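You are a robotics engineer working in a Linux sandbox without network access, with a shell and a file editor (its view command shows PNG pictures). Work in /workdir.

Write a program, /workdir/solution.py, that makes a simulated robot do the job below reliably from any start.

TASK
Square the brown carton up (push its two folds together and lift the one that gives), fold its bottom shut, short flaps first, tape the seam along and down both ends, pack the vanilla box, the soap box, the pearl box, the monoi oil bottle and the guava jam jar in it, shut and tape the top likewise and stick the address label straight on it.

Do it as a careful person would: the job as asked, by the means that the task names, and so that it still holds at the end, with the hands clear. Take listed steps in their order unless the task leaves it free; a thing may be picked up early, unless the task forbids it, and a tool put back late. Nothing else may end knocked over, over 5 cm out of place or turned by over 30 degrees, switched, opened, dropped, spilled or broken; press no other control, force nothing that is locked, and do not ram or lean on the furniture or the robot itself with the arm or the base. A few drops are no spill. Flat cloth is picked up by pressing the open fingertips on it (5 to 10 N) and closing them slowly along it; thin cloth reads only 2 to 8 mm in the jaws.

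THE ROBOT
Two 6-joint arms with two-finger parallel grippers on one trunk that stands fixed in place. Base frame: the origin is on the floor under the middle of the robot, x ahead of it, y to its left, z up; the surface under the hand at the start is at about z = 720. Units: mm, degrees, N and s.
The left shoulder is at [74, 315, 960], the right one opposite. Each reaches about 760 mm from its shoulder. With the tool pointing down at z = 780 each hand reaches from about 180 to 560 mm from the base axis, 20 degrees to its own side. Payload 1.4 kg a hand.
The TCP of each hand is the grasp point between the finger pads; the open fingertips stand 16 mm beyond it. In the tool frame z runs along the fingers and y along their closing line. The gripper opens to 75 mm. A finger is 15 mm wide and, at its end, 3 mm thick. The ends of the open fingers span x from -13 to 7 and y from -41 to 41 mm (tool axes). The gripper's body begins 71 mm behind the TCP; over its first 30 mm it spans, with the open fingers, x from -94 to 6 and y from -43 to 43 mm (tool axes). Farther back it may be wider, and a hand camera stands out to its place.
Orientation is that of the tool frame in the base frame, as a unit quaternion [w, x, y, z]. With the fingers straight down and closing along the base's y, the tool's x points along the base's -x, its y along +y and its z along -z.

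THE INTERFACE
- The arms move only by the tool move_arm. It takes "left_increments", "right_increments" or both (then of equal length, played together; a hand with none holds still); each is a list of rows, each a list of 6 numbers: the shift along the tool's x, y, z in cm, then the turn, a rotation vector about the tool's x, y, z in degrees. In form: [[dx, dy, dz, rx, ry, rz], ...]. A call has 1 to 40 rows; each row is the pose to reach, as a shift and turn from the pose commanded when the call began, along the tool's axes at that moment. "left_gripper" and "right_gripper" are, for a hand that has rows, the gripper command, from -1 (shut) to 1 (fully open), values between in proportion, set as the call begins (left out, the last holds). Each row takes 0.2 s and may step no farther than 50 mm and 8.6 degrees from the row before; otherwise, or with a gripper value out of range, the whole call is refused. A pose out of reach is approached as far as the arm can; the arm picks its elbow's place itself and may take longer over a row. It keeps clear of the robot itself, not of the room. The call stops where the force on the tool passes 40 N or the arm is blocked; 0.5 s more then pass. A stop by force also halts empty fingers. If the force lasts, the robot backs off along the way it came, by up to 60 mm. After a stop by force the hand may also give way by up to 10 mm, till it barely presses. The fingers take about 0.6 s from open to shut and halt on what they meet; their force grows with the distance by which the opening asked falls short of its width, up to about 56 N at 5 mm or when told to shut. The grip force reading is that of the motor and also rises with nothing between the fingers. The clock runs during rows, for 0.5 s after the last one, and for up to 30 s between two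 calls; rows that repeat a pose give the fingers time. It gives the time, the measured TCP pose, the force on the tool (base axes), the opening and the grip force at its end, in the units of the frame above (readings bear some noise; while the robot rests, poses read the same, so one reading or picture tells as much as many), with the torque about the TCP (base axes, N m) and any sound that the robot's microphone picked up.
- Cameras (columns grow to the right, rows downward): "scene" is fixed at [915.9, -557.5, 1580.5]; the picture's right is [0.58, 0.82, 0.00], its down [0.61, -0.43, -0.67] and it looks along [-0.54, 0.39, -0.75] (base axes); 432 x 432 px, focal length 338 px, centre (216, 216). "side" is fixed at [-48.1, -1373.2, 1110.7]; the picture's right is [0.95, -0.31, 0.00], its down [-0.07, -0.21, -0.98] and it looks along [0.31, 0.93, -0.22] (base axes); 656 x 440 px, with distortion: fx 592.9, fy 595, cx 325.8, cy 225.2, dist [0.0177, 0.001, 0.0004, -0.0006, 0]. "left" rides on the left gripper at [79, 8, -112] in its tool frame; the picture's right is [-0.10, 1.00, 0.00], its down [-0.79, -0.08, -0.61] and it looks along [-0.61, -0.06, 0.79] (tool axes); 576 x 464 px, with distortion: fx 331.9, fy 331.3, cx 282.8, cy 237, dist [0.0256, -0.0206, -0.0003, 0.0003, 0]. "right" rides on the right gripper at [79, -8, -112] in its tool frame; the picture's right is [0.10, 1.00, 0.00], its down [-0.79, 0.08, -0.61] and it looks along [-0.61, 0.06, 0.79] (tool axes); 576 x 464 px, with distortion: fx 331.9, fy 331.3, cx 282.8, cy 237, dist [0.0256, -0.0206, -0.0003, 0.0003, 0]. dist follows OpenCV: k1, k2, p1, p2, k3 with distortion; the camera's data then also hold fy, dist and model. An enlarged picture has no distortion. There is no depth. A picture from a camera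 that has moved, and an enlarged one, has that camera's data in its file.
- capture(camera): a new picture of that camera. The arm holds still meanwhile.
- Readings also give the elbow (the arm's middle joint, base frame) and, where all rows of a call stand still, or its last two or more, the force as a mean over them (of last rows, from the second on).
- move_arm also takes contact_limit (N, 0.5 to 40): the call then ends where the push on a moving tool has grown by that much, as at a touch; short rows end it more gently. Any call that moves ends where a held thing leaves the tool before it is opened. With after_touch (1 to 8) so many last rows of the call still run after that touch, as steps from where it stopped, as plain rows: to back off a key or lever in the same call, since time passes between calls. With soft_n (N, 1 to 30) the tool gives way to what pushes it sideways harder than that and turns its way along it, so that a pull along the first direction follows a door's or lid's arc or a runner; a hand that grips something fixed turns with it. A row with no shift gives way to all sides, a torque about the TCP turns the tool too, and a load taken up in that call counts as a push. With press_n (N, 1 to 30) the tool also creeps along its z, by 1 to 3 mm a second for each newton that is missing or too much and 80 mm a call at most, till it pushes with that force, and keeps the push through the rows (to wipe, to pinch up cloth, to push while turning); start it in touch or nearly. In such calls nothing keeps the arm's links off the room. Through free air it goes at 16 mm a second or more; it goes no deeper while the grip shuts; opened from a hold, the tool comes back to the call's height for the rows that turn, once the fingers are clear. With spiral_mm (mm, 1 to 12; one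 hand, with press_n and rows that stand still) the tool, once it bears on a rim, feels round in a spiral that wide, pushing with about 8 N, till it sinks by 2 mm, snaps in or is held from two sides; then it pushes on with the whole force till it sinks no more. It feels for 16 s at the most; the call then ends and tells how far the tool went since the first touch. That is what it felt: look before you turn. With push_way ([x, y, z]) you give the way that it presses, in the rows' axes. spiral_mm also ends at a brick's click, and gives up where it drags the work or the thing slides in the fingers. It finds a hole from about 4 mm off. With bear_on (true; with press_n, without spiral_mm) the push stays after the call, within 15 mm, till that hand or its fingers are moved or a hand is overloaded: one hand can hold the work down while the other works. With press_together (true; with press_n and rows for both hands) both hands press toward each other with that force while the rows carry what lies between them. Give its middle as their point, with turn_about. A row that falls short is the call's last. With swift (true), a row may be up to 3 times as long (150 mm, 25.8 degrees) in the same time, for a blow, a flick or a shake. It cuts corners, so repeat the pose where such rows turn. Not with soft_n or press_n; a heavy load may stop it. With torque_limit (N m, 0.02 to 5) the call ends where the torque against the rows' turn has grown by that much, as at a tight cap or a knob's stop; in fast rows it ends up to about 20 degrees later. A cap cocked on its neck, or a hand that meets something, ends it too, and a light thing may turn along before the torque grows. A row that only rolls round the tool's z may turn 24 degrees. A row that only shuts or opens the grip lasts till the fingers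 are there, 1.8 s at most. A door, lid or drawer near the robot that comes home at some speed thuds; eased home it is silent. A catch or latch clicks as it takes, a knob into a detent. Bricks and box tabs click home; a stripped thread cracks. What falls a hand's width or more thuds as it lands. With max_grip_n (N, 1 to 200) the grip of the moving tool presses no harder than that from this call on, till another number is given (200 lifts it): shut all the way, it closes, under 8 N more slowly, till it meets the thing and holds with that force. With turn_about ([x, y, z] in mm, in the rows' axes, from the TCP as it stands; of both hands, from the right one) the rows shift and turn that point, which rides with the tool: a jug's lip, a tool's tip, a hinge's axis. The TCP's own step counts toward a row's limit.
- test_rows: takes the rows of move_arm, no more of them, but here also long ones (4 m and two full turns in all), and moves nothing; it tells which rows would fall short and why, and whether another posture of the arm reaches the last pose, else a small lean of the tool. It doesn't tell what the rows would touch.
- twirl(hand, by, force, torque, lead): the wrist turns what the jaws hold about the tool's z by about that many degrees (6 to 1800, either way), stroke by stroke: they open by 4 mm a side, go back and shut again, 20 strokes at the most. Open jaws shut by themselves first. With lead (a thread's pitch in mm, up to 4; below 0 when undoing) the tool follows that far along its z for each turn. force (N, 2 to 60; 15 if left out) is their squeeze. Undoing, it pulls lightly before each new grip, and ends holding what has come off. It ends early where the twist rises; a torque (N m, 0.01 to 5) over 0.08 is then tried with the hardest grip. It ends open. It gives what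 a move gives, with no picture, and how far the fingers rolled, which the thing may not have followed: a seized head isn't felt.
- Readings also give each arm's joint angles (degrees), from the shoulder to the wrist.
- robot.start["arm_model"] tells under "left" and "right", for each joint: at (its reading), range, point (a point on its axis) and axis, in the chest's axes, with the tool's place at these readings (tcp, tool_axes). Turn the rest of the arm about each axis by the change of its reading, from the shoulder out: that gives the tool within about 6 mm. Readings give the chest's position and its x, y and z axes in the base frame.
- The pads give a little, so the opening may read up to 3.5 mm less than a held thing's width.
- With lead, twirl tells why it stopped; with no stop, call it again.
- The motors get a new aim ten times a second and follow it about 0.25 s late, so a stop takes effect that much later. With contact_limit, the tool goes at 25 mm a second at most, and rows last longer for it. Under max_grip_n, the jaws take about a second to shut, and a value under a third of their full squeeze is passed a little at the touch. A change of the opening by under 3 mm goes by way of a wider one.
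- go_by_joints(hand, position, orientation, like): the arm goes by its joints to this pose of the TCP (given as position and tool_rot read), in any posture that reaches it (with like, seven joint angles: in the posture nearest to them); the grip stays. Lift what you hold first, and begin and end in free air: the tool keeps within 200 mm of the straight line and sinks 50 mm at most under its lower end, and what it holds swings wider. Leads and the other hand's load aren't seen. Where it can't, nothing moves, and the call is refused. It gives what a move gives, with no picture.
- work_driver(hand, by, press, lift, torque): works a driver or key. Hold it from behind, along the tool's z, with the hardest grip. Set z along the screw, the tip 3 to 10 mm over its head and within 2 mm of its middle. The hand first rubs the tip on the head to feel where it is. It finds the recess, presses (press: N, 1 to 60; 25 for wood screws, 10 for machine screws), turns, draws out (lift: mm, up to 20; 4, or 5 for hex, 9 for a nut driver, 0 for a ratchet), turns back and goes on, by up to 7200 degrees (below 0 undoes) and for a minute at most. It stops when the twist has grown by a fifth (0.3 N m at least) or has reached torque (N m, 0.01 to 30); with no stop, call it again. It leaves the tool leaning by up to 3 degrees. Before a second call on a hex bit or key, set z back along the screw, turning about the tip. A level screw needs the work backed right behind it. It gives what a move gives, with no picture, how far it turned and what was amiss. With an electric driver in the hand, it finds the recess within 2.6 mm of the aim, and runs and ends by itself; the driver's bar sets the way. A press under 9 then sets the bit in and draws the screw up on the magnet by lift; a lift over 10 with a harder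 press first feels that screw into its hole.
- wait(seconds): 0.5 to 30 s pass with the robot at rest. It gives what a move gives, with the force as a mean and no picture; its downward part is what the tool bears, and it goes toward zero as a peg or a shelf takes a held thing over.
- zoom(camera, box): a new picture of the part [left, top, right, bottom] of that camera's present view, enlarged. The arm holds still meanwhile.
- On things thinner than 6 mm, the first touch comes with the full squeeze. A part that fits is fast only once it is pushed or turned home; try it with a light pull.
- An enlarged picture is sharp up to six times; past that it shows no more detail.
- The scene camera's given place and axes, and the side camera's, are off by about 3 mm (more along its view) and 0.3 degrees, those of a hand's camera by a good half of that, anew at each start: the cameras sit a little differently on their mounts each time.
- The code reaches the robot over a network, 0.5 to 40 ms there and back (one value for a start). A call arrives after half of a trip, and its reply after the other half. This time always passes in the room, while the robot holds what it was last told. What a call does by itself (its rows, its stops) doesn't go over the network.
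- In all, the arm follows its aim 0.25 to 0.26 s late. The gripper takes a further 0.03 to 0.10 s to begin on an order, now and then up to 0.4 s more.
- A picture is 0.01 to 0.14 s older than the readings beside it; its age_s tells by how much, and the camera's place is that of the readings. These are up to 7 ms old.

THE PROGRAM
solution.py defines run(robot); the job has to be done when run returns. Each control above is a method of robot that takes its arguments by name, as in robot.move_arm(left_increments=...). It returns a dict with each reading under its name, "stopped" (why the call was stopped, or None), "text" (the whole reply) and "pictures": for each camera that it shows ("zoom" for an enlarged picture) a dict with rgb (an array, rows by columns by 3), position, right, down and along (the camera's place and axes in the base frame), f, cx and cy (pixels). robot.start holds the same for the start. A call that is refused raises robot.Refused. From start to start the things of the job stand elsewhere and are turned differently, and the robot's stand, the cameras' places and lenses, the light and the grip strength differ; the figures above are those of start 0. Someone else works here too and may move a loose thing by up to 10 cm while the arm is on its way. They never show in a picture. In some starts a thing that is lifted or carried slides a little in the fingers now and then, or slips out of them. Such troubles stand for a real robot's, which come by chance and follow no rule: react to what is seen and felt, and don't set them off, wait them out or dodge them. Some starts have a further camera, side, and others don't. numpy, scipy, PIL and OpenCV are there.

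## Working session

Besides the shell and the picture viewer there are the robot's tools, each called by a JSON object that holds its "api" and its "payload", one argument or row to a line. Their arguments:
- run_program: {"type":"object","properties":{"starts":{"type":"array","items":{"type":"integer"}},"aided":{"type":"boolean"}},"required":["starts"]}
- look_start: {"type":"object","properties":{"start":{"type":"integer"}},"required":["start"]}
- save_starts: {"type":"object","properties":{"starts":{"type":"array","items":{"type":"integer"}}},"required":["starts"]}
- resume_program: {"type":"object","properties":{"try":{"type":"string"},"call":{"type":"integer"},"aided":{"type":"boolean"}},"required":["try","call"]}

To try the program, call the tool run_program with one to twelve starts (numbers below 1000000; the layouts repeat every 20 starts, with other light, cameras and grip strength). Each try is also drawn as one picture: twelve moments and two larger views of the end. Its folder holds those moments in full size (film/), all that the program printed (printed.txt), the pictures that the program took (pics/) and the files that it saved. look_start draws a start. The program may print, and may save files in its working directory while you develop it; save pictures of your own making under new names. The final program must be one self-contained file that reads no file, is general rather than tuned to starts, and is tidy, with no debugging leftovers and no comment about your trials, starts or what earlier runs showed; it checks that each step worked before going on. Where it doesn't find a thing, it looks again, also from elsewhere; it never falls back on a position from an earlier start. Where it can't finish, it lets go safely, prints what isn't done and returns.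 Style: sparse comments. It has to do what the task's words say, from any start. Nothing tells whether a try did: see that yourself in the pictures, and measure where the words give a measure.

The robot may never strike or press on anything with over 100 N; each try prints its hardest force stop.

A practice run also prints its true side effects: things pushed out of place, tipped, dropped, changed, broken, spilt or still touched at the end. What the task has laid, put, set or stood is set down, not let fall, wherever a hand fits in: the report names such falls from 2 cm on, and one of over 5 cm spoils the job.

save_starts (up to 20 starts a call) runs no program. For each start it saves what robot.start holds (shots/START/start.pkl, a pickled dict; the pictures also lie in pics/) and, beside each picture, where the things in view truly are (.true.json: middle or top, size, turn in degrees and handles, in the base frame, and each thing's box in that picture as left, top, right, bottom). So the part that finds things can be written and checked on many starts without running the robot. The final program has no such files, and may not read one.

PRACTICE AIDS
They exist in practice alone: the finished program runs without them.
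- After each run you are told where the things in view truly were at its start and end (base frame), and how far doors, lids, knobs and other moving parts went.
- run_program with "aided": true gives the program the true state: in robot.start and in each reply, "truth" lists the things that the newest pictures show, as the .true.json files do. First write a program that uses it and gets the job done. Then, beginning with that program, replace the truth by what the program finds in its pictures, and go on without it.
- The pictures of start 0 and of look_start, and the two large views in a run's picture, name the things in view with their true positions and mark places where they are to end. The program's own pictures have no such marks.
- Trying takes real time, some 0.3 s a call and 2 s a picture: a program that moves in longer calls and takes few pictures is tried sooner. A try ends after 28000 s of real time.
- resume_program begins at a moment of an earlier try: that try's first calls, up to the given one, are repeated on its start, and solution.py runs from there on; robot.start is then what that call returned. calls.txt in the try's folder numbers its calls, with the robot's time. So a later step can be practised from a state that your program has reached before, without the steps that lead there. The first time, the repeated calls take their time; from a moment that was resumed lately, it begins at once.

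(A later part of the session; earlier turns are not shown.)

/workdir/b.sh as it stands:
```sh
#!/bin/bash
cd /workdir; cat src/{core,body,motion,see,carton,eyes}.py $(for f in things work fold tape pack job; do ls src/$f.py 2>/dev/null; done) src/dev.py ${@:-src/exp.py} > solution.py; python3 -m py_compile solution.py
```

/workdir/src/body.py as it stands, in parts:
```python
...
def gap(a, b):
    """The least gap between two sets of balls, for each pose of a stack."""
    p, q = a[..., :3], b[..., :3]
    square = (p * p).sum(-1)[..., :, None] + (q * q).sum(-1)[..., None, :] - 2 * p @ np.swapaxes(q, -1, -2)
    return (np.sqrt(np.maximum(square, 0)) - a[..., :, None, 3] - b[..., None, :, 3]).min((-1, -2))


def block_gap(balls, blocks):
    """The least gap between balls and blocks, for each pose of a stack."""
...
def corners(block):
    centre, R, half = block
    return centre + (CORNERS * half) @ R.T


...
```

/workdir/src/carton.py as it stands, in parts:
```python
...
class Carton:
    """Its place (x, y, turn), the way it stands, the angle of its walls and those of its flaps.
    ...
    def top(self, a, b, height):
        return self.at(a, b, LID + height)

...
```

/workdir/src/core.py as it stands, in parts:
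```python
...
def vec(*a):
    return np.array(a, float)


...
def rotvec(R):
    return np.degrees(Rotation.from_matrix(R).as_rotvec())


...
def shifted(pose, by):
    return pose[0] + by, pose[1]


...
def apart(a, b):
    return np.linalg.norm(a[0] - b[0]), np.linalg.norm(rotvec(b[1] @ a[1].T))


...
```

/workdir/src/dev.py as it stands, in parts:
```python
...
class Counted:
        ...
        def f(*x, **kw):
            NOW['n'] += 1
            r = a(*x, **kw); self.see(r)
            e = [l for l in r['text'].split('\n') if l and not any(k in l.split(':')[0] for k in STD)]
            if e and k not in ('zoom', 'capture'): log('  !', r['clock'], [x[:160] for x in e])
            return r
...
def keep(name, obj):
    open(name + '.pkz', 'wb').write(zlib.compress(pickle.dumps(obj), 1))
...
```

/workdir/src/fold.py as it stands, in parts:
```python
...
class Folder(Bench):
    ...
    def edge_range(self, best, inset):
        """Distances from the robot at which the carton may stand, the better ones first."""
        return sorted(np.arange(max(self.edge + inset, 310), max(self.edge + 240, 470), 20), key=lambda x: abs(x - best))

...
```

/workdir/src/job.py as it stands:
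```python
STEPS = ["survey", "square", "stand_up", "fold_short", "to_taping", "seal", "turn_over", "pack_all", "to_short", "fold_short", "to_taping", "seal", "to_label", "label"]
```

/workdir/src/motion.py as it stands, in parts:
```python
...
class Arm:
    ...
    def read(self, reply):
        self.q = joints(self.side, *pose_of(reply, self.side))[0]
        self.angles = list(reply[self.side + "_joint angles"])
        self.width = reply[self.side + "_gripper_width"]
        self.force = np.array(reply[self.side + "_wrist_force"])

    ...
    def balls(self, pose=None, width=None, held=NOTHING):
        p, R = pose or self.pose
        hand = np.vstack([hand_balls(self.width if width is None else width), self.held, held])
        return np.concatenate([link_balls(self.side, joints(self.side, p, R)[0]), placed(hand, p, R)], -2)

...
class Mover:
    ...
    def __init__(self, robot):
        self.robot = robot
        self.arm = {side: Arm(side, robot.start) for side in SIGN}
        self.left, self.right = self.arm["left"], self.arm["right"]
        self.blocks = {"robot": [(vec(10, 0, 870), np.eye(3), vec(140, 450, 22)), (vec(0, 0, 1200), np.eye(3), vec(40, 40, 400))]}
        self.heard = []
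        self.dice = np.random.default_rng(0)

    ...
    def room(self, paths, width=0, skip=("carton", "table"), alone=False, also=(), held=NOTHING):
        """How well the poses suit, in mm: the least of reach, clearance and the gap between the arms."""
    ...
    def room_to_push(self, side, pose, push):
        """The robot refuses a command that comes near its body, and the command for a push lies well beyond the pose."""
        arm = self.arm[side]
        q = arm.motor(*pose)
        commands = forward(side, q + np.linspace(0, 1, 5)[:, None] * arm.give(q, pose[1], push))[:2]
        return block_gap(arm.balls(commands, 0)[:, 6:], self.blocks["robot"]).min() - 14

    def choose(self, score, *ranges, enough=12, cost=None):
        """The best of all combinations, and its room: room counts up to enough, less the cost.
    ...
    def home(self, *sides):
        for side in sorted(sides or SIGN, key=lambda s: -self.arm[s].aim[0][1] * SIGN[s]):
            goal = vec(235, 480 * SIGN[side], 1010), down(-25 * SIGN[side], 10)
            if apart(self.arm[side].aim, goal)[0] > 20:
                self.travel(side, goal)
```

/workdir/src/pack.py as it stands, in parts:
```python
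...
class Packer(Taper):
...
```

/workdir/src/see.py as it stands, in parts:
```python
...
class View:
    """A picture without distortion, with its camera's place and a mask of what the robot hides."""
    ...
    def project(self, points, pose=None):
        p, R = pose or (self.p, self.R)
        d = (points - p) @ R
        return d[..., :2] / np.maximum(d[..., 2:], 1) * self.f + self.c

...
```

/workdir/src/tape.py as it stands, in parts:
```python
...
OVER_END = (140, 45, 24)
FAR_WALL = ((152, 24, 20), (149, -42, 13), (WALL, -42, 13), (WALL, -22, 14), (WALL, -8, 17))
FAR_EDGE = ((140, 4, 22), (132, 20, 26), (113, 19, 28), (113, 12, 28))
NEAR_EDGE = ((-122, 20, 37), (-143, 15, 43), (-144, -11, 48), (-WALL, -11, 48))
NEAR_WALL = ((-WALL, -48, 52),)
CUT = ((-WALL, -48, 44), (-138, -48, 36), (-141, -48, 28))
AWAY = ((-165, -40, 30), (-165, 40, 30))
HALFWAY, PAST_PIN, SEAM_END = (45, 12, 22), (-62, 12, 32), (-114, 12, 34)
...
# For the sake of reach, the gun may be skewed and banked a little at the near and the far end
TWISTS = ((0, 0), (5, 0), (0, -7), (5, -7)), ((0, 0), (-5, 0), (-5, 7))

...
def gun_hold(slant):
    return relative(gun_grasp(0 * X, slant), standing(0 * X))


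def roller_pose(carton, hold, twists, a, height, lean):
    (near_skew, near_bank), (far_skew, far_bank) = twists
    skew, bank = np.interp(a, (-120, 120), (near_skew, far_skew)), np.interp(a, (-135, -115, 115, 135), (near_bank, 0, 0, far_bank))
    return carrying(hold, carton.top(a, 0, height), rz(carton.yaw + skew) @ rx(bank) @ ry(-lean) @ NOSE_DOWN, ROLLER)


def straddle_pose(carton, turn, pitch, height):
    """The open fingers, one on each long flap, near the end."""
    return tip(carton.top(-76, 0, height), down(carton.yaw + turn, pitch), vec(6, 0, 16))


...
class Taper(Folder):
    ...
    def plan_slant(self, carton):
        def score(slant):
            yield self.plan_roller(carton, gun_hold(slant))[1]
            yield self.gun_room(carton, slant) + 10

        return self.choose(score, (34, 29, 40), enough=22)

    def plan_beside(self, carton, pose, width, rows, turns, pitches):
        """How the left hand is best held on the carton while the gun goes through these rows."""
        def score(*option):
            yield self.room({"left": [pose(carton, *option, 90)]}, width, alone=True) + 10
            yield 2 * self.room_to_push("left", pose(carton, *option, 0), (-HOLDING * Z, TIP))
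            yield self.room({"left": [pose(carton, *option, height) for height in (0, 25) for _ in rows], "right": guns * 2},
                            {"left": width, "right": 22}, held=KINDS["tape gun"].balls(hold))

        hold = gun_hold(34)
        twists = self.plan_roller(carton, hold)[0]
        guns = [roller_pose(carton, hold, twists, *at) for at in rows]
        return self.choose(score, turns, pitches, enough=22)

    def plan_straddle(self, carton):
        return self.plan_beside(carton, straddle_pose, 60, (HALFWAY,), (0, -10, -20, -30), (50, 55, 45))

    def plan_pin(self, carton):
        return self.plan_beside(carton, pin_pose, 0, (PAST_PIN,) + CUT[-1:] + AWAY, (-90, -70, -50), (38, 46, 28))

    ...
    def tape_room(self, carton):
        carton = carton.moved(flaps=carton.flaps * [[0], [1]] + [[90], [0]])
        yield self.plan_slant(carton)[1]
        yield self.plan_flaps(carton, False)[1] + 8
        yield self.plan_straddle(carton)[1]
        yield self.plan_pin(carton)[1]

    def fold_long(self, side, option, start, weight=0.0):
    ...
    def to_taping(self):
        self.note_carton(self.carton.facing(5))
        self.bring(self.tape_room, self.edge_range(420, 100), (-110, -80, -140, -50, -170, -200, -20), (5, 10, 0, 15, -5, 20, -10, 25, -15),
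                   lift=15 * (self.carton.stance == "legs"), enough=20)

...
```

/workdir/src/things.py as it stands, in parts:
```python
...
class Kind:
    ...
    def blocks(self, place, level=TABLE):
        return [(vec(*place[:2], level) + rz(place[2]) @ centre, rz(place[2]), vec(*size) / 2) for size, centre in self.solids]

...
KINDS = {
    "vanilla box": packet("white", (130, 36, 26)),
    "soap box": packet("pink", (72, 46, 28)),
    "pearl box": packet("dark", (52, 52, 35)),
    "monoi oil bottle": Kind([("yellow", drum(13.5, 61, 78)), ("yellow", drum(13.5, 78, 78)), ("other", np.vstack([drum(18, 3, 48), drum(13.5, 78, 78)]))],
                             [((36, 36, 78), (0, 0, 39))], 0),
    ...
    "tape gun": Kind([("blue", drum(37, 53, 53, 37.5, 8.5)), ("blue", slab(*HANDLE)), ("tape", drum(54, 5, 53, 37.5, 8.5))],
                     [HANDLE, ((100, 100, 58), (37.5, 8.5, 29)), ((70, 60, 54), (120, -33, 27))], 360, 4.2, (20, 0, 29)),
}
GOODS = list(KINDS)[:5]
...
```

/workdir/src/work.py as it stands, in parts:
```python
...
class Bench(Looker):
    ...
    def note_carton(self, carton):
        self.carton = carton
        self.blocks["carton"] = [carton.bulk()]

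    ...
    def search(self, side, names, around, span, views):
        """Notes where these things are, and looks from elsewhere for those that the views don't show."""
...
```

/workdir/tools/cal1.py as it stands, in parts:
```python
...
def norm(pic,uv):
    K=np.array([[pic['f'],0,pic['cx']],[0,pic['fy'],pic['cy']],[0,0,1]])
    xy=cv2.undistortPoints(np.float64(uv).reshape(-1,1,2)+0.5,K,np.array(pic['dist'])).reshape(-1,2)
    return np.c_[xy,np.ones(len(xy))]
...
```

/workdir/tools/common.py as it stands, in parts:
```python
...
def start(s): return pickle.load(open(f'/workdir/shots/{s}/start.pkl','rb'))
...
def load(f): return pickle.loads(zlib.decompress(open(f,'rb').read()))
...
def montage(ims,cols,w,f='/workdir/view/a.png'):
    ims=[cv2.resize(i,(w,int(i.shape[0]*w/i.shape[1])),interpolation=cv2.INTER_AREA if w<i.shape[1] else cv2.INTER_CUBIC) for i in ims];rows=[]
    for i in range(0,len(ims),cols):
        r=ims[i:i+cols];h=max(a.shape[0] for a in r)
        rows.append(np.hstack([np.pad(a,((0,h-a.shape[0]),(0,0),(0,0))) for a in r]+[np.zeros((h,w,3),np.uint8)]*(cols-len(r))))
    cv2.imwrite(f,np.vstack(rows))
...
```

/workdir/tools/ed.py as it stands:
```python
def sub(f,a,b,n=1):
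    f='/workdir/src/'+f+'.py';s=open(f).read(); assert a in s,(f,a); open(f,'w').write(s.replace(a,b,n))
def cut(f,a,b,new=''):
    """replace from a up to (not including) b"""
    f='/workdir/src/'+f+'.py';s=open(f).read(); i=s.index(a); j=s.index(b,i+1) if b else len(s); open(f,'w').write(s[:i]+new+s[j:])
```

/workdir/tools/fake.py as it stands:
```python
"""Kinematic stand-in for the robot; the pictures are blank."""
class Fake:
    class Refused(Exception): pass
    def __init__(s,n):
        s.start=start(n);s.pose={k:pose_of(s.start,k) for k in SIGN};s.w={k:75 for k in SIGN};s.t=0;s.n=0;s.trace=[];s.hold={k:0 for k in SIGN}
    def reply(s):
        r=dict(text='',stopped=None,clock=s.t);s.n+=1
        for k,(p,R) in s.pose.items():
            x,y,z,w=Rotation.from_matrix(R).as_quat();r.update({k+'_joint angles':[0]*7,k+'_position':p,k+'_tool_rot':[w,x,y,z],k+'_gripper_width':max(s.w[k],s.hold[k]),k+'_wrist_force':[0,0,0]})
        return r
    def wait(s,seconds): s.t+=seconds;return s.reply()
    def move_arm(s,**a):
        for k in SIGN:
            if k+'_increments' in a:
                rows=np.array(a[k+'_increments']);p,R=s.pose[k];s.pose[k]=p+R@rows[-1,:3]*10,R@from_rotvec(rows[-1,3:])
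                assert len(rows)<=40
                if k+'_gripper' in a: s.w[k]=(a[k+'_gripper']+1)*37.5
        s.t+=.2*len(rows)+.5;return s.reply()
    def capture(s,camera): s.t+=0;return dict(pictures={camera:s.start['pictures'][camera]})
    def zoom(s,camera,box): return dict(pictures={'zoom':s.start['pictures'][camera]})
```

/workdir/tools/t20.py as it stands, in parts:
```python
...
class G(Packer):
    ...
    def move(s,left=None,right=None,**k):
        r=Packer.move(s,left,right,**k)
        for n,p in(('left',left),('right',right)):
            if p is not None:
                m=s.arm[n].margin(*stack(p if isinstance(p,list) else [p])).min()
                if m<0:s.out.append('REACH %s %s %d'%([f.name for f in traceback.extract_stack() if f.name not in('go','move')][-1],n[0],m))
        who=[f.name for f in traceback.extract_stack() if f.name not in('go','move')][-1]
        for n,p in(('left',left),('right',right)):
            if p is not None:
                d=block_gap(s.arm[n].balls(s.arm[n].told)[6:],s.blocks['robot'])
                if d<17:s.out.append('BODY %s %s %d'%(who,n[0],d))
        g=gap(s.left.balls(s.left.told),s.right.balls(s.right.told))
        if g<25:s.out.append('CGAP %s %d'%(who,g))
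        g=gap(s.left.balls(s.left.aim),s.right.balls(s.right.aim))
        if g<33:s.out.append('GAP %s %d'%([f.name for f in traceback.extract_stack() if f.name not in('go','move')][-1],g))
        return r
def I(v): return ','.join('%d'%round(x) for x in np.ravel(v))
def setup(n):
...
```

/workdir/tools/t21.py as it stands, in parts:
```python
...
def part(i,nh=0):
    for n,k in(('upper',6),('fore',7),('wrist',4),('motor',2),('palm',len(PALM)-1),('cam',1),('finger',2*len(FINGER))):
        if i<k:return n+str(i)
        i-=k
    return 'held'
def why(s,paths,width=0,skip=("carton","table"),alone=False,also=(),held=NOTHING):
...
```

```bash
cd /workdir && python3 - <<'E'
exec(open('tools/ed.py').read())
sub('tape','yield self.plan_pin(carton)[1]\n','yield self.plan_pin(carton)[1] + 16\n')
sub('tape','(-110, -80, -140, -50, -170, -200, -20), (5, 10, 0, 15, -5, 20, -10, 25, -15)','(-140, -110, -170, -80, -200, -50, -230), (5, 0, 10, -5, 15, -10, 20)')
sub('tape','(34, 29, 40)','(34, 28, 22, 40)')
sub('tape','self.edge_range(420, 100)','self.edge_range(430, 90)')
E
cat > tools/t23.py <<'E'
"""offline taping place only"""
import sys;L=eval(sys.argv[1]);sys.argv=sys.argv[:1];__name__='x';exec(open('tools/t20.py').read())
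for n in L:
  g=setup(n);o=[]
  for st in('legs','upright'):
    t=time.time();c=Carton((max(400,g.edge+100),0,90),st,90.);c.flaps[0,1::2]=88;c.flaps[1]=90*(st=='upright');g.note_carton(c);g.out=[]
    if st=='upright':
        for k in GOODS: g.blocks.pop(k)
    try: g.to_taping()
    except Trouble as e: g.out.append('TROUBLE '+str(e))
    o.append('%s %s [%s] sl%d cpu%d %s'%(st,I(g.carton.place),I(list(g.tape_room(g.carton))),g.plan_slant(g.carton)[0][0],time.time()-t,' '.join(x for x in g.out if x[:4] not in('pin(','besi'))))
  print('#',n,'e%d p%d g%s'%(g.edge,g.blocks['poster'][0][0][0]-106,I(g.places['tape gun'])),' | '.join(o),flush=True)
E
export OMP_NUM_THREADS=1; timeout 570 python3 tools/t23.py 'range(0,20,2)' > view/t20a.txt 2>&1 & timeout 570 python3 tools/t23.py 'range(1,20,2)' > view/t20b.txt 2>&1; wait; cat view/t20a.txt view/t20b.txt | sort -k2 -n | cut -c1-330
```

```text
# 0 e223 p612 g420,-377,9 legs 433,-50,5 [14,111,16,19] sl28 cpu23 drag433,-50,5:66 | upright 433,-140,10 [10,76,24,20] sl34 cpu18 drag433,-140,10:105
# 1 e176 p570 g373,-425,10 legs 410,-50,5 [12,114,10,19] sl34 cpu27 drag410,-50,5:18 | upright 410,-140,5 [-10,104,-5,19] sl34 cpu26 bring(410,-140,5):-9 drag410,-140,5:105 slant(34):-9
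# 2 e224 p621 g405,-266,1 legs 434,-50,5 [14,111,17,19] sl28 cpu12 drag434,-50,5:65 | upright 434,-110,5 [8,53,17,19] sl22 cpu10 drag434,-110,5:102
# 3 e370 p748 g586,-360,19 legs 460,-140,0 [17,52,23,11] sl22 cpu13 drag495,-70,45:36 drag460,-140,0:36 | upright 480,-140,0 [13,76,27,10] sl22 cpu16 step_toward(1,0,0):4 drag480,-140,0:77
# 4 e324 p718 g528,-416,10 legs 434,-50,5 [14,111,17,19] sl28 cpu24 drag434,-50,5:65 | upright 454,-110,5 [17,129,27,19] sl22 cpu15 drag454,-110,5:90
# 5 e218 p586 g433,-395,18 legs 430,-50,5 [15,112,14,19] sl40 cpu24 drag430,-50,5:68 | upright 430,-200,0 [8,54,25,10] sl34 cpu20 drag430,-200,0:105
# 6 e272 p665 g510,-305,7 legs 442,-110,5 [18,95,15,20] sl22 cpu14 drag442,-110,5:40 | upright 442,-80,10 [15,79,17,19] sl22 cpu14 drag442,-80,10:88
# 7 e318 p690 g550,-389,22 legs 428,-110,0 [21,100,12,19] sl34 cpu21 drag428,-110,0:40 | upright 448,-140,5 [15,108,27,19] sl34 cpu16 drag448,-140,5:101
# 8 e368 p731 g643,-309,6 legs 458,-140,0 [19,54,22,11] sl22 cpu12 drag493,-70,45:37 drag458,-140,0:37 | upright 478,-140,0 [14,78,27,10] sl22 cpu13 step_toward(1,0,0):4 drag478,-140,0:79
# 9 e214 p631 g434,-241,11 legs 430,-50,5 [15,112,14,19] sl40 cpu9 drag430,-50,5:68 | upright 450,-80,10 [7,53,27,19] sl28 cpu10 drag395,-40,50:95 drag450,-80,10:107
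# 10 e319 p726 g526,-364,11 legs 429,-110,0 [21,99,12,19] sl34 cpu20 drag429,-110,0:39 | upright 449,-140,5 [15,82,27,19] sl34 cpu15 drag449,-140,5:101
# 11 e210 p562 g501,-371,5 legs 410,-50,5 [12,114,10,19] sl34 cpu25 drag410,-50,5:18 | upright 410,-80,20 [-7,71,-8,20] sl34 cpu31 bring(410,-80,20):-8 drag410,-80,20:105 slant(34):-7
# 12 e310 p674 g567,-239,2 legs 440,-80,5 [18,105,15,20] sl28 cpu8 drag440,-80,5:21 | upright 440,-80,10 [16,83,14,19] sl22 cpu9 drag440,-80,10:90
# 13 e263 p650 g544,-216,14 legs 433,-50,5 [14,111,16,19] sl28 cpu9 drag433,-50,5:66 | upright 433,-80,10 [13,80,6,19] sl22 cpu11 drag433,-80,10:95
# 14 e222 p586 g423,-267,10 legs 432,-50,5 [14,112,16,19] sl28 cpu12 drag432,-50,5:66 | upright 412,-110,5 [-2,53,-7,19] sl22 cpu16 bring(412,-110,5):-6 drag412,-110,5:104 slant(22):-2
# 15 e214 p565 g444,-244,7 legs 410,-50,5 [12,114,10,19] sl34 cpu11 drag410,-50,5:18 | upright 410,-80,20 [-9,53,-8,20] sl34 cpu29 bring(410,-80,20):-8 drag410,-80,20:105 slant(34):-8
# 16 e265 p674 g474,-286,5 legs 435,-80,5 [19,106,14,20] sl22 cpu15 drag435,-80,5:25 | upright 455,-110,5 [17,53,27,19] sl22 cpu9 drag455,-110,5:89
# 17 e278 p675 g474,-321,10 legs 428,-110,0 [21,100,12,19] sl34 cpu16 drag428,-110,0:40 | upright 448,-140,5 [15,53,27,19] sl34 cpu12 drag448,-140,5:105
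# 18 e232 p596 g426,-286,4 legs 442,-110,5 [17,95,15,20] sl22 cpu12 drag442,-110,5:40 | upright 419,-122,16 [8,53,1,20] sl40 cpu15 bring(422,-140,5):3 drag411,-70,48:105 drag416,-105,26:109 drag419,-122,16:36
# 19 e324 p707 g601,-307,-3 legs 434,-50,5 [14,111,17,19] sl28 cpu17 drag434,-50,5:65 | upright 454,-110,5 [17,100,27,19] sl22 cpu11 drag454,-110,5:90
```

```bash
cd /workdir && cat > /tmp/a.py <<'E'
exec(open('tools/t21.py').read())
g=setup(15)
for k in GOODS: g.blocks.pop(k)
E=(SEAM_END,) + NEAR_EDGE[1:3] + NEAR_WALL + CUT[-1:] + AWAY, (OVER_END,) + FAR_WALL[:2] + FAR_EDGE[:1]
for pl in((410,-80,20),(410,-110,10),(410,-140,5),(420,-50,25),(420,-20,30)):
    c=Carton(pl,'upright',90.);c.flaps[:]=90
    for sl in(34,44):
      hold=gun_hold(sl);balls=KINDS['tape gun'].balls(hold)
      print(pl,sl,'near',[int(g.room({'right':[roller_pose(c,hold,(t,t),*at) for at in E[0]]},22,alone=True,held=balls)) for t in((0,0),(5,0),(5,-7),(10,0),(10,-7),(5,7),(5,-14))],
       'far',[int(g.room({'right':[roller_pose(c,hold,(t,t),*at) for at in E[1]]},22,alone=True,held=balls)) for t in((0,0),(-5,0),(-5,7),(-10,0),(-10,7))])
    hold=gun_hold(34);balls=KINDS['tape gun'].balls(hold)
    for rows,t in zip(E,((5,-7),(-5,0))): print('   ',why(g,{'right':[roller_pose(c,hold,(t,t),*at) for at in rows]},22,held=balls))
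print([(I(b[0]),I(b[2])) for b in g.blocks['poster']])
E
OMP_NUM_THREADS=1 python3 /tmp/a.py
```

```text
(410, -80, 20) 34 near [14, 1, 14, -41, 11, -52, 8] far [-55, -7, -11, -8, -11]
(410, -80, 20) 44 near [14, 16, 15, 5, 16, -4, 9] far [-49, -7, -11, -8, -11]
    14 robot r#3 finger39 | 25 reach r#6 q3,-23,129,78,36,49 sp236 | 118 tape gun r#5 held
    -7 poster r#2 held | 3 reach r#2 q13,66,27,77,34,86 sp2 | 49 poster r#2 wrist3
(410, -110, 10) 34 near [0, 3, 9, 9, 11, -5, 7] far [-17, -18, -20, -18, -20]
(410, -110, 10) 44 near [0, 5, 7, 12, 12, 0, 8] far [-17, -18, -20, -18, -20]
    9 reach r#3 q-6,-47,171,39,28,49 sp412 | 11 robot r#3 finger42 | 107 robot r#2 held
    -18 poster r#2 held | 48 reach r#2 q7,49,59,56,34,93 sp39 | 66 poster r#2 held
(410, -140, 5) 34 near [-9, 0, 5, 2, 10, -44, 5] far [-22, -23, -24, -23, -23]
(410, -140, 5) 44 near [-4, 0, 8, 4, 11, -12, -4] far [-22, -23, -24, -23, -23]
    5 robot r#3 palm0 | 7 reach r#3 q-12,-54,172,47,27,46 sp416 | 97 tape gun r#3 held
    -23 poster r#2 held | 42 tape gun r#2 held | 61 reach r#1 q2,34,72,51,35,93 sp63
(420, -50, 25) 34 near [21, 5, 23, -8, 13, -49, 14] far [-92, -63, -67, -9, -13]
(420, -50, 25) 44 near [26, 23, 23, 10, 26, 2, 15] far [-85, -61, -61, -9, -13]
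    23 robot r#3 finger30 | 28 reach r#6 q7,-16,124,77,36,47 sp218 | 122 tape gun r#4 held
    -33 reach r#2 q17,74,14,85,33,84 sp-27 | -7 poster r#2 held | 55 poster r#2 wrist3
(420, -20, 30) 34 near [22, 4, 27, -40, 11, -50, 19] far [-120, -91, -96, -63, -60]
(420, -20, 30) 44 near [33, 24, 30, 10, 28, 3, 20] far [-112, -88, -89, -64, -59]
    27 reach r#6 q10,-10,119,77,36,44 sp202 | 29 robot r#3 finger30 | 131 tape gun r#4 held
    -61 reach r#2 q21,74,14,85,33,82 sp-49 | 2 poster r#2 held | 69 poster r#2 wrist3
[('672,45,859', '40,255,170'), ('896,53,1020', '180,900,300')]
```

```bash
cd /workdir && python3 - <<'E'
exec(open('tools/ed.py').read())
sub('tape','''def straddle_pose(carton, turn, pitch, height):''','''def straddle_pose(carton, turn, pitch, along, height):''')
sub('tape','carton.top(-76, 0, height)','carton.top(along, 0, height)')
sub('tape','rows, turns, pitches):','rows, *ranges):')
sub('tape','self.choose(score, turns, pitches, enough=22)','self.choose(score, *ranges, enough=22)')
sub('tape','(0, -10, -20, -30), (50, 55, 45))','(0, -10, -20, 15, -30), (50, 55, 45), (-76, -62))')
sub('tape','((152, 24, 20), (149, -42, 13)','((152, 24, 20), (147, -42, 13)')
sub('tape','TWISTS = ((0, 0), (5, 0), (0, -7), (5, -7))','TWISTS = ((0, 0), (5, 0), (0, -7), (5, -7), (9, -7))')
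sub('things','((100, 100, 58), (37.5, 8.5, 29))','((86, 86, 58), (37.5, 8.5, 29))')
E
export OMP_NUM_THREADS=1; timeout 570 python3 tools/t23.py '[1,14,18,0]' > view/t20a.txt 2>&1 & timeout 570 python3 tools/t23.py '[11,15,5,13]' > view/t20b.txt 2>&1; wait; cat view/t20a.txt view/t20b.txt | sort -k2 -n | cut -c1-330
```

```text
# 0 e223 p612 g420,-377,9 legs 433,-140,0 [21,74,21,18] sl28 cpu12 drag433,-140,0:53 | upright 433,-110,10 [16,101,22,26] sl22 cpu23 drag433,-110,10:105
# 1 e176 p570 g373,-425,10 legs 430,-140,0 [15,77,18,18] sl34 cpu27 drag430,-140,0:54 | upright 410,-110,15 [6,80,4,27] sl40 cpu34 bring(410,-110,15):3 drag410,-110,15:105
# 5 e218 p586 g433,-395,18 legs 430,-80,0 [22,114,21,26] sl22 cpu6 drag430,-80,0:17 | upright 430,-170,5 [12,71,27,27] sl40 cpu26 drag430,-170,5:105
# 11 e210 p562 g501,-371,5 legs 410,-140,-5 [18,85,13,17] sl34 cpu32 drag410,-140,-5:49 | upright 410,-80,20 [2,71,12,27] sl34 cpu38 bring(410,-80,20):1 drag410,-80,20:105 slant(34):1
# 13 e263 p650 g544,-216,14 legs 433,-50,5 [15,111,21,26] sl40 cpu12 drag433,-50,5:66 | upright 433,-80,10 [14,80,21,26] sl28 cpu10 drag433,-80,10:95
# 14 e222 p586 g423,-267,10 legs 432,-80,0 [20,114,21,26] sl22 cpu4 drag432,-80,0:16 | upright 412,-110,10 [6,53,7,26] sl40 cpu15 drag412,-110,10:105
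# 15 e214 p565 g444,-244,7 legs 410,-80,0 [14,115,13,21] sl22 cpu16 drag410,-80,0:30 | upright 410,-50,20 [2,60,5,26] sl22 cpu24 bring(410,-50,20):2 drag410,-50,20:105 slant(22):2
# 18 e232 p596 g426,-286,4 legs 442,-110,5 [20,95,21,26] sl22 cpu3 drag442,-110,5:40 | upright 422,-140,5 [11,53,20,26] sl40 cpu14 drag422,-140,5:105
```

```bash
cd /workdir && export OMP_NUM_THREADS=1; timeout 570 python3 tools/t20.py '[0,2,4]' > view/t20a.txt 2>&1 & timeout 570 python3 tools/t20.py '[1,3,5]' > view/t20b.txt 2>&1; wait; cat view/t20a.txt view/t20b.txt | sed 's/beside([^)]*):[-0-9]* //g' | cut -c1-300
```

```text
# 0 edge 223 405,35,0 ?tape420,-377,9 0.37
   fold_short 383,0,100 cpu2 REACH travel r 0
   to_taping 433,-140,0 cpu8 drag433,-140,0:38
   pack_all 403,100,-30 cpu6 drag398,30,-105:66 drag403,100,-30:80 BODY pick l 10 BODY settle l 10
   to_short 398,0,90 cpu0 drag398,0,90:96
   to_taping 433,-110,10 cpu20 drag433,-110,10:106
   seal 419,-88,10 cpu3 BODY tape l -18 roller((5,0)):2
   t771 calls 434 cpu 49
# 2 edge 224 361,122,14 ?tape405,-266,1 0.30
   to_taping 434,-80,5 cpu5 drag434,-80,5:24
   seal 422,-58,5 cpu3 BODY travel r 5 BODY put r -2
   pack_all 404,100,-30 cpu7 drag379,50,-110:29 drag404,100,-30:72 BODY settle l 14 BODY pick l 5 BODY settle l 5
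   to_short 399,0,90 cpu0 drag399,0,90:97
   to_taping 434,-110,10 cpu9 drag434,-110,10:105
   seal 420,-88,10 cpu4 BODY tape l -15 roller((5,0)):3 BODY roll r 13
   to_label 434,40,-15 cpu5 label(0,90):-1 plan(434,40,-15):2
   t814 calls 446 cpu 58
# 4 edge 324 505,-15,0 ?tape528,-416,10 0.38
   square 505,-149,0 cpu3 REACH raise_walls r -4
   to_taping 434,-80,5 cpu6 drag434,-80,5:25
   seal 422,-58,5 cpu3 beside(-90,46):4
   pack_all 484,60,-30 cpu13 pack(46,0):-81 BODY put r 5 restage vani369,-330,-6 drag459,10,-105:38 drag484,60,-30:65 pack(34,-6):3 pick(-88):3 slot(0,0):4 pack(4,0):-8 BODY put l 1 restage mono369,330,6
   to_short 419,0,90 cpu0 drag419,0,90:82
   to_taping 454,-110,5 cpu23 drag454,-110,5:90
   seal 442,-87,5 cpu4 roller((9,-7)):4 BODY tape l -4 roller((9,-7)):0
   t799 calls 462 cpu 61
# 1 edge 176 355,-15,0 ?tape373,-425,10 0.33
   square 355,-172,0 cpu2 slide0,-25 BODY raise_walls r 11 BODY raise_walls r 4 BODY lift r 0 BODY lift r 3 BODY lift r 10
   fold_short 390,0,100 cpu2 REACH travel r -1
   to_taping 430,-140,0 cpu21 drag430,-140,0:39
   seal 420,-118,0 cpu3 BODY shut_long l 16 BODY travel r 10 BODY roll l 16 BODY roll l 16 BODY roll l 16 BODY roll l 16 BODY put r 5
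   pack_all 400,-30,-100 cpu6 drag400,-30,-100:89 BODY pick l 13 BODY settle l 13
   to_taping 410,-110,15 cpu28 bring(410,-110,15):3 drag410,-110,15:46
   seal 394,-89,15 cpu4 BODY shut_long l 7 BODY shut_long l 11 BODY travel r 9 CGAP roll 17 BODY tape l -18 roller((0,0)):0 BODY put r 6
   to_label 430,40,-5 cpu0 label(0,90):-8
   t780 calls 432 cpu 75
# 3 edge 370 491,6,3 ?tape586,-360,19 0.60
   to_taping 460,-140,0 cpu12 drag495,-70,-40:18 drag460,-140,0:17 REACH travel r -2
   seal 450,-117,0 cpu3 GAP tape 31
   pack_all 490,60,-30 cpu8 pack(46,0):-53 restage vani415,-330,-5 drag485,10,-100:27 drag490,60,-30:65 pack(34,-6):-4 restage pear415,280,-3 pack(10,0):0 restage mono415,280,-3
   to_short 465,0,90 cpu0 drag465,0,90:77
   to_taping 460,-140,0 cpu16 drag492,-70,45:89 drag460,-140,0:43
   seal 450,-117,0 cpu7 roller((9,-7)):0 slant(22):2 BODY tape l 13 roller((9,-7)):-3
   t860 calls 501 cpu 55
# 5 edge 218 425,64,1 ?tape433,-395,18 0.44
   to_taping 430,-80,0 cpu7 drag430,-80,0:17
   seal 420,-58,0 cpu8 BODY shut_long l 16 roller((9,-7)):3 BODY roll l 16 BODY roll l 16 BODY roll l 16 BODY roll l 16 REACH roll r 0
   pack_all 398,100,-30 cpu11 drag403,30,-105:56 drag398,100,-30:79 pack(46,-14):-4 restage soap338,530,40 pack(34,-6):-10 restage(30,0,0):-2 pick(311):-2 BODY put l 5 restage pear298,530,44 BODY pick l 12 BODY settle l 12
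   to_short 393,0,90 cpu0 drag393,0,90:16
   to_taping 430,-170,5 cpu35 drag430,-170,5:16 REACH travel r 0
   seal 418,-147,5 cpu5 BODY tape l -13 BODY roll r 12
   to_label 428,40,-5 cpu0 label(-12,90):-1
   t843 calls 477 cpu 78
```

```bash
cd /workdir && cat > tools/t24.py <<'E'
"""collect commanded poses near the body / other arm"""
import sys;L=eval(sys.argv[1]);OUT=sys.argv[2];sys.argv=sys.argv[:1];__name__='x';exec(open('tools/t20.py').read())
B=[];A=[]
old=G.send
def send(s,orders,grip,options):
    r=old(s,orders,grip,options)
    who=[f.name for f in traceback.extract_stack() if f.name not in('go','move','send','settle','grip')][-1]
    for n in orders:
        if block_gap(s.arm[n].balls(s.arm[n].told)[6:],s.blocks['robot'])<22: B.append((who,n,s.arm[n].told,s.arm[n].width))
    if gap(s.left.balls(s.left.told),s.right.balls(s.right.told))<60: A.append((who,s.left.told,s.right.told))
    return r
G.send=send
for n in L:
    g=setup(n)
    for st in STEPS[1:]: getattr(g,st)()
pickle.dump((B,A),open(OUT,'wb'));print(len(B),len(A))
E
export OMP_NUM_THREADS=1; python3 tools/t24.py '[0,2]' /tmp/p0.pkl & python3 tools/t24.py '[1,5]' /tmp/p1.pkl; wait
cat > /tmp/a.py <<'E'
exec(open('tools/common.py').read())
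B,A=[],[]
for f in('/tmp/p0.pkl','/tmp/p1.pkl'):
    b,a=pickle.load(open(f,'rb'));B+=b;A+=a
B2=[];A2=[]
for b in B:
    if all(o[1]!=b[1] or apart(o[2],b[2])[0]>25 or apart(o[2],b[2])[1]>12 for o in B2):B2.append(b)
for a in A:
    if all(max(apart(o[k],a[k])[0]+2*apart(o[k],a[k])[1] for k in(1,2))>60 for o in A2):A2.append(a)
print(len(B2),len(A2));pickle.dump((B2,A2),open('/workdir/tools/probe.pkl','wb'))
E
python3 /tmp/a.py
cat > src/exp.py <<'E'
def run(robot):
    g=Packer(robot);g.home()
    B,A=pickle.load(open('/workdir/tools/probe.pkl','rb'));out=[]
    def rows(side,path):
        p0,R0=g.arm[side].told
        return [np.r_[R0.T@(p-p0)/10,rotvec(R0.T@R)].tolist() for p,R in path]
    def test(**k):
        try: return robot.test_rows(**{s+'_increments':rows(s,p) for s,p in k.items()})['text']
        except robot.Refused as e: return 'REFUSED '+str(e)
    for who,side,P,w in B:
        path=[shifted(P,vec(70,0,150)),shifted(P,70*X)]+[shifted(P,d*X) for d in range(45,-31,-3)]
        out.append(('B',who,side,path,test(**{side:path})))
    for who,L,R in A:
        ds=[200,100]+list(range(45,-31,-3))
        l=[shifted(L,d*Y/2) for d in ds];r=[shifted(R,-d*Y/2) for d in ds]
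        out.append(('A',who,l,r,test(left=l,right=r)))
    keep('probe',out)
E
./b.sh
```

```text
29 15
47 17
30 14
```

{"api": "run_program", "payload": {
  "starts": [0],
  "aided": true
}}

```text
start 0: the program ran to its end; ended at 5 s after 46 calls; force stops 0; side effects: none; picture: runs/058_start0/film.png
truly, at the start (base frame, mm): brown carton middle [405.0, 35.0, 722.0], turned -90.0 degrees; vanilla box middle [488.0, -574.0, 733.0], turned 179.0 degrees; brown carton inside top [355.0, 35.0, 808.0], turned -90.0 degrees; soap box middle [349.0, 301.0, 734.0], turned -39.0 degrees; pearl box middle [313.0, 402.0, 737.0], turned 36.0 degrees; monoi oil bottle middle [242.0, 315.0, 759.0], turned 64.0 degrees; guava jam jar middle [444.0, 419.0, 753.0], turned -56.0 degrees; address label middle [565.0, 295.0, 795.0], turned -90.0 degrees; brown carton back bottom flap middle [306.0, -135.0, 732.0], turned to 0.0 degrees (shut 90.0, open 0.0); brown carton front bottom flap middle [306.0, 35.0, 722.0], turned to 0.0 degrees (shut 90.0, open 0.0); brown carton right bottom flap middle [310.0, -170.0, 725.0], turned to -0.0 degrees (shut 90.0, open 0.0); brown carton left bottom flap middle [310.0, 70.0, 729.0], turned to 0.0 degrees (shut 90.0, open 0.0); brown carton back wall middle [405.0, -135.0, 732.0], turned to 178.0 degrees (shut 90.0, open 0.0); brown carton right wall middle [405.0, -170.0, 725.0], turned to 2.0 degrees (shut 90.0, open 0.0); brown carton left wall middle [405.0, 70.0, 729.0], turned to 2.0 degrees (shut 90.0, open 0.0); brown carton back top flap middle [504.0, -135.0, 732.0], turned to 0.0 degrees (shut 90.0, open 0.0)
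truly, at the end (base frame, mm): brown carton middle [405.0, 35.0, 722.0], turned -90.0 degrees; vanilla box middle [488.0, -574.0, 733.0], turned 179.0 degrees; brown carton inside top [355.0, 35.0, 808.0], turned -90.0 degrees; soap box middle [349.0, 301.0, 734.0], turned -39.0 degrees; pearl box middle [313.0, 402.0, 737.0], turned 36.0 degrees; monoi oil bottle middle [242.0, 315.0, 759.0], turned 64.0 degrees; guava jam jar middle [444.0, 419.0, 753.0], turned -56.0 degrees; address label middle [565.0, 295.0, 795.0], turned -90.0 degrees; blue tape gun middle [424.0, -371.0, 749.0], turned 10.0 degrees; brown carton right bottom flap middle [310.0, -170.0, 725.0], turned to -0.0 degrees (shut 90.0, open 0.0); brown carton back bottom flap middle [306.0, -135.0, 732.0], turned to 0.0 degrees (shut 90.0, open 0.0)
truly, parts that move: brown carton back bottom flap turns from 90 (shut) to 0 (open) degrees: 0 at the start, 0 to 0 on the way, 0 at the end; brown carton front bottom flap turns from 90 (shut) to 0 (open) degrees: 0 at the start, 0 to 0 on the way, 0 at the end; brown carton right bottom flap turns from 90 (shut) to 0 (open) degrees: -0 at the start, -0 to -0 on the way, -0 at the end; brown carton left bottom flap turns from 90 (shut) to 0 (open) degrees: 0 at the start, 0 to 0 on the way, 0 at the end; brown carton back wall turns from 90 (shut) to 0 (open) degrees: 178 at the start, 178 to 178 on the way, 178 at the end; brown carton right wall turns from 90 (shut) to 0 (open) degrees: 2 at the start, 2 to 2 on the way, 2 at the end; brown carton left wall turns from 90 (shut) to 0 (open) degrees: 2 at the start, 2 to 2 on the way, 2 at the end; brown carton back top flap turns from 90 (shut) to 0 (open) degrees: 0 at the start, 0 to 0 on the way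, 0 at the end
```

```bash
cd /workdir && cat > /tmp/a.py <<'E'
exec(open('tools/t21.py').read())
O=load('runs/058_start0/probe.pkz')
print(O[0][4][:700]);print(O[-1][4][:500])
E
python3 /tmp/a.py
```

```text
every row is in reach
right hand would fall short: row 1 (row 1: joint 4 at its end (1 is at the shoulder); short by 167.0 mm and 77.0 degrees; another posture of the arm reaches the last pose)
```

```bash
cd /workdir && cat > /tmp/a.py <<'E'
exec(open('tools/t21.py').read())
O=load('runs/058_start0/probe.pkz')
for kind,who,a,b,text in O:
    t=re.sub(r'\(1 is at the shoulder\)|; another.*|would fall short|the arm would ','',text).replace('\n',' / ')
    m=re.search(r"row (\d+): the arm would meet",text);k=int(m.group(1))-1 if m else -1
    if kind=='B':
        Bl=g.arm[a].balls(b[k],75);d=block_gap(Bl[6:,None,:],g.blocks['robot']);i=d.argmin()+6
        print(who[:8],a[0],'gap %.0f'%d.min(),part(i),I(Bl[i]),t[:90])
    else:
        L,R=g.left.balls(a[k],75),g.right.balls(b[k],75);D=np.linalg.norm(L[:,None,:3]-R[None,:,:3],axis=2)-L[:,None,3]-R[None,:,3];i,j=np.unravel_index(D.argmin(),D.shape)
        print(who[:8],'gap %.0f'%D.min(),part(i),part(j),t[:110])
E
python3 /tmp/a.py
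```

```text
shut_lon l gap 3 cam0 152,-20,916,21 every row is in reach
pick l gap 3 cam0 161,241,913,21 left hand : row 25, 26, 27, 28 (row 25: meet the robot's body; short by 5.0 mm and 0.0 deg
tape l gap -19 cam0 119,-2,894,21 every row is in reach
roll r gap -17 finger59 146,-204,885,13 right hand : row 1, 2, 3, 4, 5, 6, 7, 8, 9, 10, 11, 12, 13, 14, 15, 16, 17, 18, 19, 20, 21
turn_car l gap -5 fore6 182,297,913,44 every row is in reach
shut_lon l gap 10 cam0 145,18,923,21 every row is in reach
travel r gap -9 cam0 162,-289,872,21 right hand : row 23, 24, 25, 26, 27, 28 (row 23: meet the robot's body; short by 5.0 mm an
pick l gap 4 cam0 150,382,917,21 every row is in reach
pick l gap -23 cam0 147,380,890,21 every row is in reach
tape l gap -18 cam0 125,86,895,21 every row is in reach
travel r gap -7 cam0 162,-340,899,21 every row is in reach
raise_wa r gap 12 cam0 174,-339,825,21 right hand : row 22, 23, 24, 25, 26, 27, 28 (row 22: meet the robot's body; short by 5.0 m
raise_wa r gap 12 cam0 176,-311,827,21 right hand : row 20, 21, 22, 23, 24, 25, 26, 27, 28 (row 20: meet the robot's body; short 
raise_wa r gap 10 cam0 177,-296,833,21 right hand : row 16, 17, 18, 19, 20, 21, 22, 23, 24, 25, 26, 27, 28 (row 16: meet the robo
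lift r gap -20 cam0 151,-300,880,21 right hand : row 26, 27, 28 (row 26: meet the robot's body; short by 5.0 mm and 0.0 degree
lift r gap 7 cam0 147,-285,920,21 every row is in reach
lift r gap -8 cam0 149,-213,905,21 every row is in reach
follow l gap -0 fore6 180,156,924,44 every row is in reach
travel r gap 9 cam0 129,-480,890,21 every row is in reach
pick l gap 2 cam0 155,249,915,21 every row is in reach
shut_lon l gap -10 cam0 160,-143,896,21 left hand : row 1 (row 1: joint 4 at its end ; short by 21.0 mm and 2.0 degrees
shut_lon l gap 4 cam0 175,-135,845,21 left hand : row 19, 20, 21, 22, 23, 24, 25, 26, 27, 28 (row 19: meet the robot's body; sho
shut_lon l gap 17 cam0 175,-126,820,21 left hand : row 15, 16, 17, 18, 19, 20, 21, 22, 23, 24, 25, 26, 27, 28 (row 15: meet the r
tape l gap -19 cam0 87,-23,894,21 every row is in reach
roll r gap -12 finger52 150,-241,889,12 right hand : row 1, 2, 3, 4, 5, 6, 7, 8, 9, 10, 11, 12, 13, 14, 15, 16, 17, 18, 19, 20, 21
put l gap -17 cam0 146,405,896,21 every row is in reach
pick l gap 2 cam0 156,359,914,21 every row is in reach
pick l gap -18 cam0 153,358,887,21 every row is in reach
tape l gap -18 cam0 127,-8,895,21 every row is in reach
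roll r gap -17 finger59 127,-249,888,13 right hand : row 1, 2, 3, 4, 5, 6, 7, 8, 9, 10, 11, 12, 13, 14, 15, 16, 17, 18, 19, 20, 21
roll gap 35 wrist3 finger59 right hand : row 1, 2, 3, 4, 5, 6, 7, 8, 9, 10, 11, 12, 13, 14, 15, 16, 17, 18, 19, 20, 21, 22, 23, 24, 25, 26
roll gap 131 finger53 finger22 right hand : row 1, 2, 3, 4, 5, 6, 7, 8, 9, 10, 11, 12, 13, 14, 15, 16, 17, 18, 19, 20, 21, 22, 23, 24, 25 (ro
roll gap 125 wrist3 finger30 left hand : row 1, 2, 3, 4, 5, 6, 7, 8, 9, 10, 11, 12, 13, 14, 15, 16, 17, 18, 19, 20, 21, 22, 23, 24, 25, 26,
roll gap 122 finger53 finger22 right hand : row 1, 2, 3, 4, 5, 6, 7, 8 (row 1: joint 4 at its end ; short by 218.0 mm and 82.0 degrees
label gap 3 finger1 finger6 every row is in reach
roll gap 28 wrist3 finger58 right hand : row 1, 2, 3, 4 (row 1: joint 4 at its end ; short by 288.0 mm and 91.0 degrees
roll gap 126 finger53 finger9 right hand : row 1, 2, 3, 4 (row 1: joint 4 at its end ; short by 255.0 mm and 85.0 degrees
label gap 13 finger3 finger7 every row is in reach
label gap -5 finger10 palm19 every row is in reach
roll gap 112 wrist3 finger30 left hand : row 1, 2, 3, 4, 5, 6, 7, 8, 9, 10, 11, 12, 13, 14, 15, 16, 17, 18, 19, 20, 21, 22, 23, 24, 25, 26,
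roll gap 146 fore2 finger0 right hand : row 1, 2, 3, 4, 5, 6, 7, 8, 9, 10, 11, 12, 13, 14, 15, 16, 17, 18 (row 1: joint 4 at its end ; sh
roll gap 101 fore4 finger0 right hand : row 1, 2, 3, 4, 5, 6, 7, 8, 9 (row 1: joint 4 at its end ; short by 306.0 mm and 88.0 degrees
roll gap 163 wrist3 finger30 left hand : row 1, 2, 3, 4, 5, 6, 7, 8, 9, 10, 11, 12, 13, 14, 15, 16, 17, 18, 19, 20, 21, 22, 23, 24, 25, 26,
roll gap 134 finger53 finger11 right hand : row 1 (row 1: joint 4 at its end ; short by 167.0 mm and 77.0 degrees
```

```bash
cd /workdir && python3 - <<'E'
exec(open('tools/ed.py').read())
sub('motion','(vec(10, 0, 870), np.eye(3), vec(140, 450, 22))','(vec(10, 0, 839), np.eye(3), vec(140, 450, 21))')
sub('motion','self.blocks["robot"]).min() - 14','self.blocks["robot"]).min() - 9')
E
sed -i 's/if d<17:s.out.append/if d<8:s.out.append/' tools/t20.py
python3 /tmp/a.py | head -30 | cut -c1-70; python3 - <<'E'
exec(open('/workdir/tools/common.py').read())
v=View(start(0)['pictures']['scene'],'scene');v2=View(start(0)['pictures']['side'],'side');ims=[]
for v in(v,v2):
    im=cv2.resize(v.rgb[:,:,::-1],None,fx=2,fy=2,interpolation=cv2.INTER_CUBIC)
    for p in v.project(corners((vec(10,0,839),np.eye(3),vec(140,450,21)))): cv2.circle(im,(int(2*p[0]+1),int(2*p[1]+1)),3,(0,0,255),-1)
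    ims.append(im[100:600,100:800] if v.name=='scene' else im[300:800,200:900])
montage(ims,2,700)
E
```

```text
shut_lon l gap 35 cam0 152,-20,916,21 every row is in reach
pick l gap 8 finger8 171,347,857,13 left hand : row 25, 26, 27, 28 (ro
tape l gap 13 cam0 119,-2,894,21 every row is in reach
roll r gap 12 finger59 146,-204,885,13 right hand : row 1, 2, 3, 4, 5,
turn_car l gap 18 fore6 182,297,913,44 every row is in reach
shut_lon l gap 42 cam0 145,18,923,21 every row is in reach
travel r gap -5 cam0 162,-289,872,21 right hand : row 23, 24, 25, 26, 
pick l gap 36 cam0 150,382,917,21 every row is in reach
pick l gap 9 cam0 147,380,890,21 every row is in reach
tape l gap 14 cam0 125,86,895,21 every row is in reach
travel r gap 20 cam0 162,-340,899,21 every row is in reach
raise_wa r gap 3 cam0 174,-339,825,21 right hand : row 22, 23, 24, 25,
raise_wa r gap 5 cam0 176,-311,827,21 right hand : row 20, 21, 22, 23,
raise_wa r gap 6 cam0 177,-296,833,21 right hand : row 16, 17, 18, 19,
lift r gap -1 cam0 151,-300,880,21 right hand : row 26, 27, 28 (row 26
lift r gap 39 cam0 147,-285,920,21 every row is in reach
lift r gap 24 cam0 149,-213,905,21 every row is in reach
follow l gap 27 fore6 180,156,924,44 every row is in reach
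travel r gap 22 cam0 129,-480,890,21 every row is in reach
pick l gap 34 cam0 155,249,915,21 every row is in reach
shut_lon l gap 17 cam0 160,-143,896,21 left hand : row 1 (row 1: joint
shut_lon l gap 4 cam0 175,-135,845,21 left hand : row 19, 20, 21, 22, 
shut_lon l gap 4 cam0 175,-126,820,21 left hand : row 15, 16, 17, 18, 
tape l gap 13 cam0 87,-23,894,21 every row is in reach
roll r gap 14 finger53 156,-250,886,13 right hand : row 1, 2, 3, 4, 5,
put l gap 15 cam0 146,405,896,21 every row is in reach
pick l gap 34 cam0 156,359,914,21 every row is in reach
pick l gap 6 cam0 153,358,887,21 every row is in reach
tape l gap 14 cam0 127,-8,895,21 every row is in reach
roll r gap 4 finger53 164,-268,870,13 right hand : row 1, 2, 3, 4, 5, 
```

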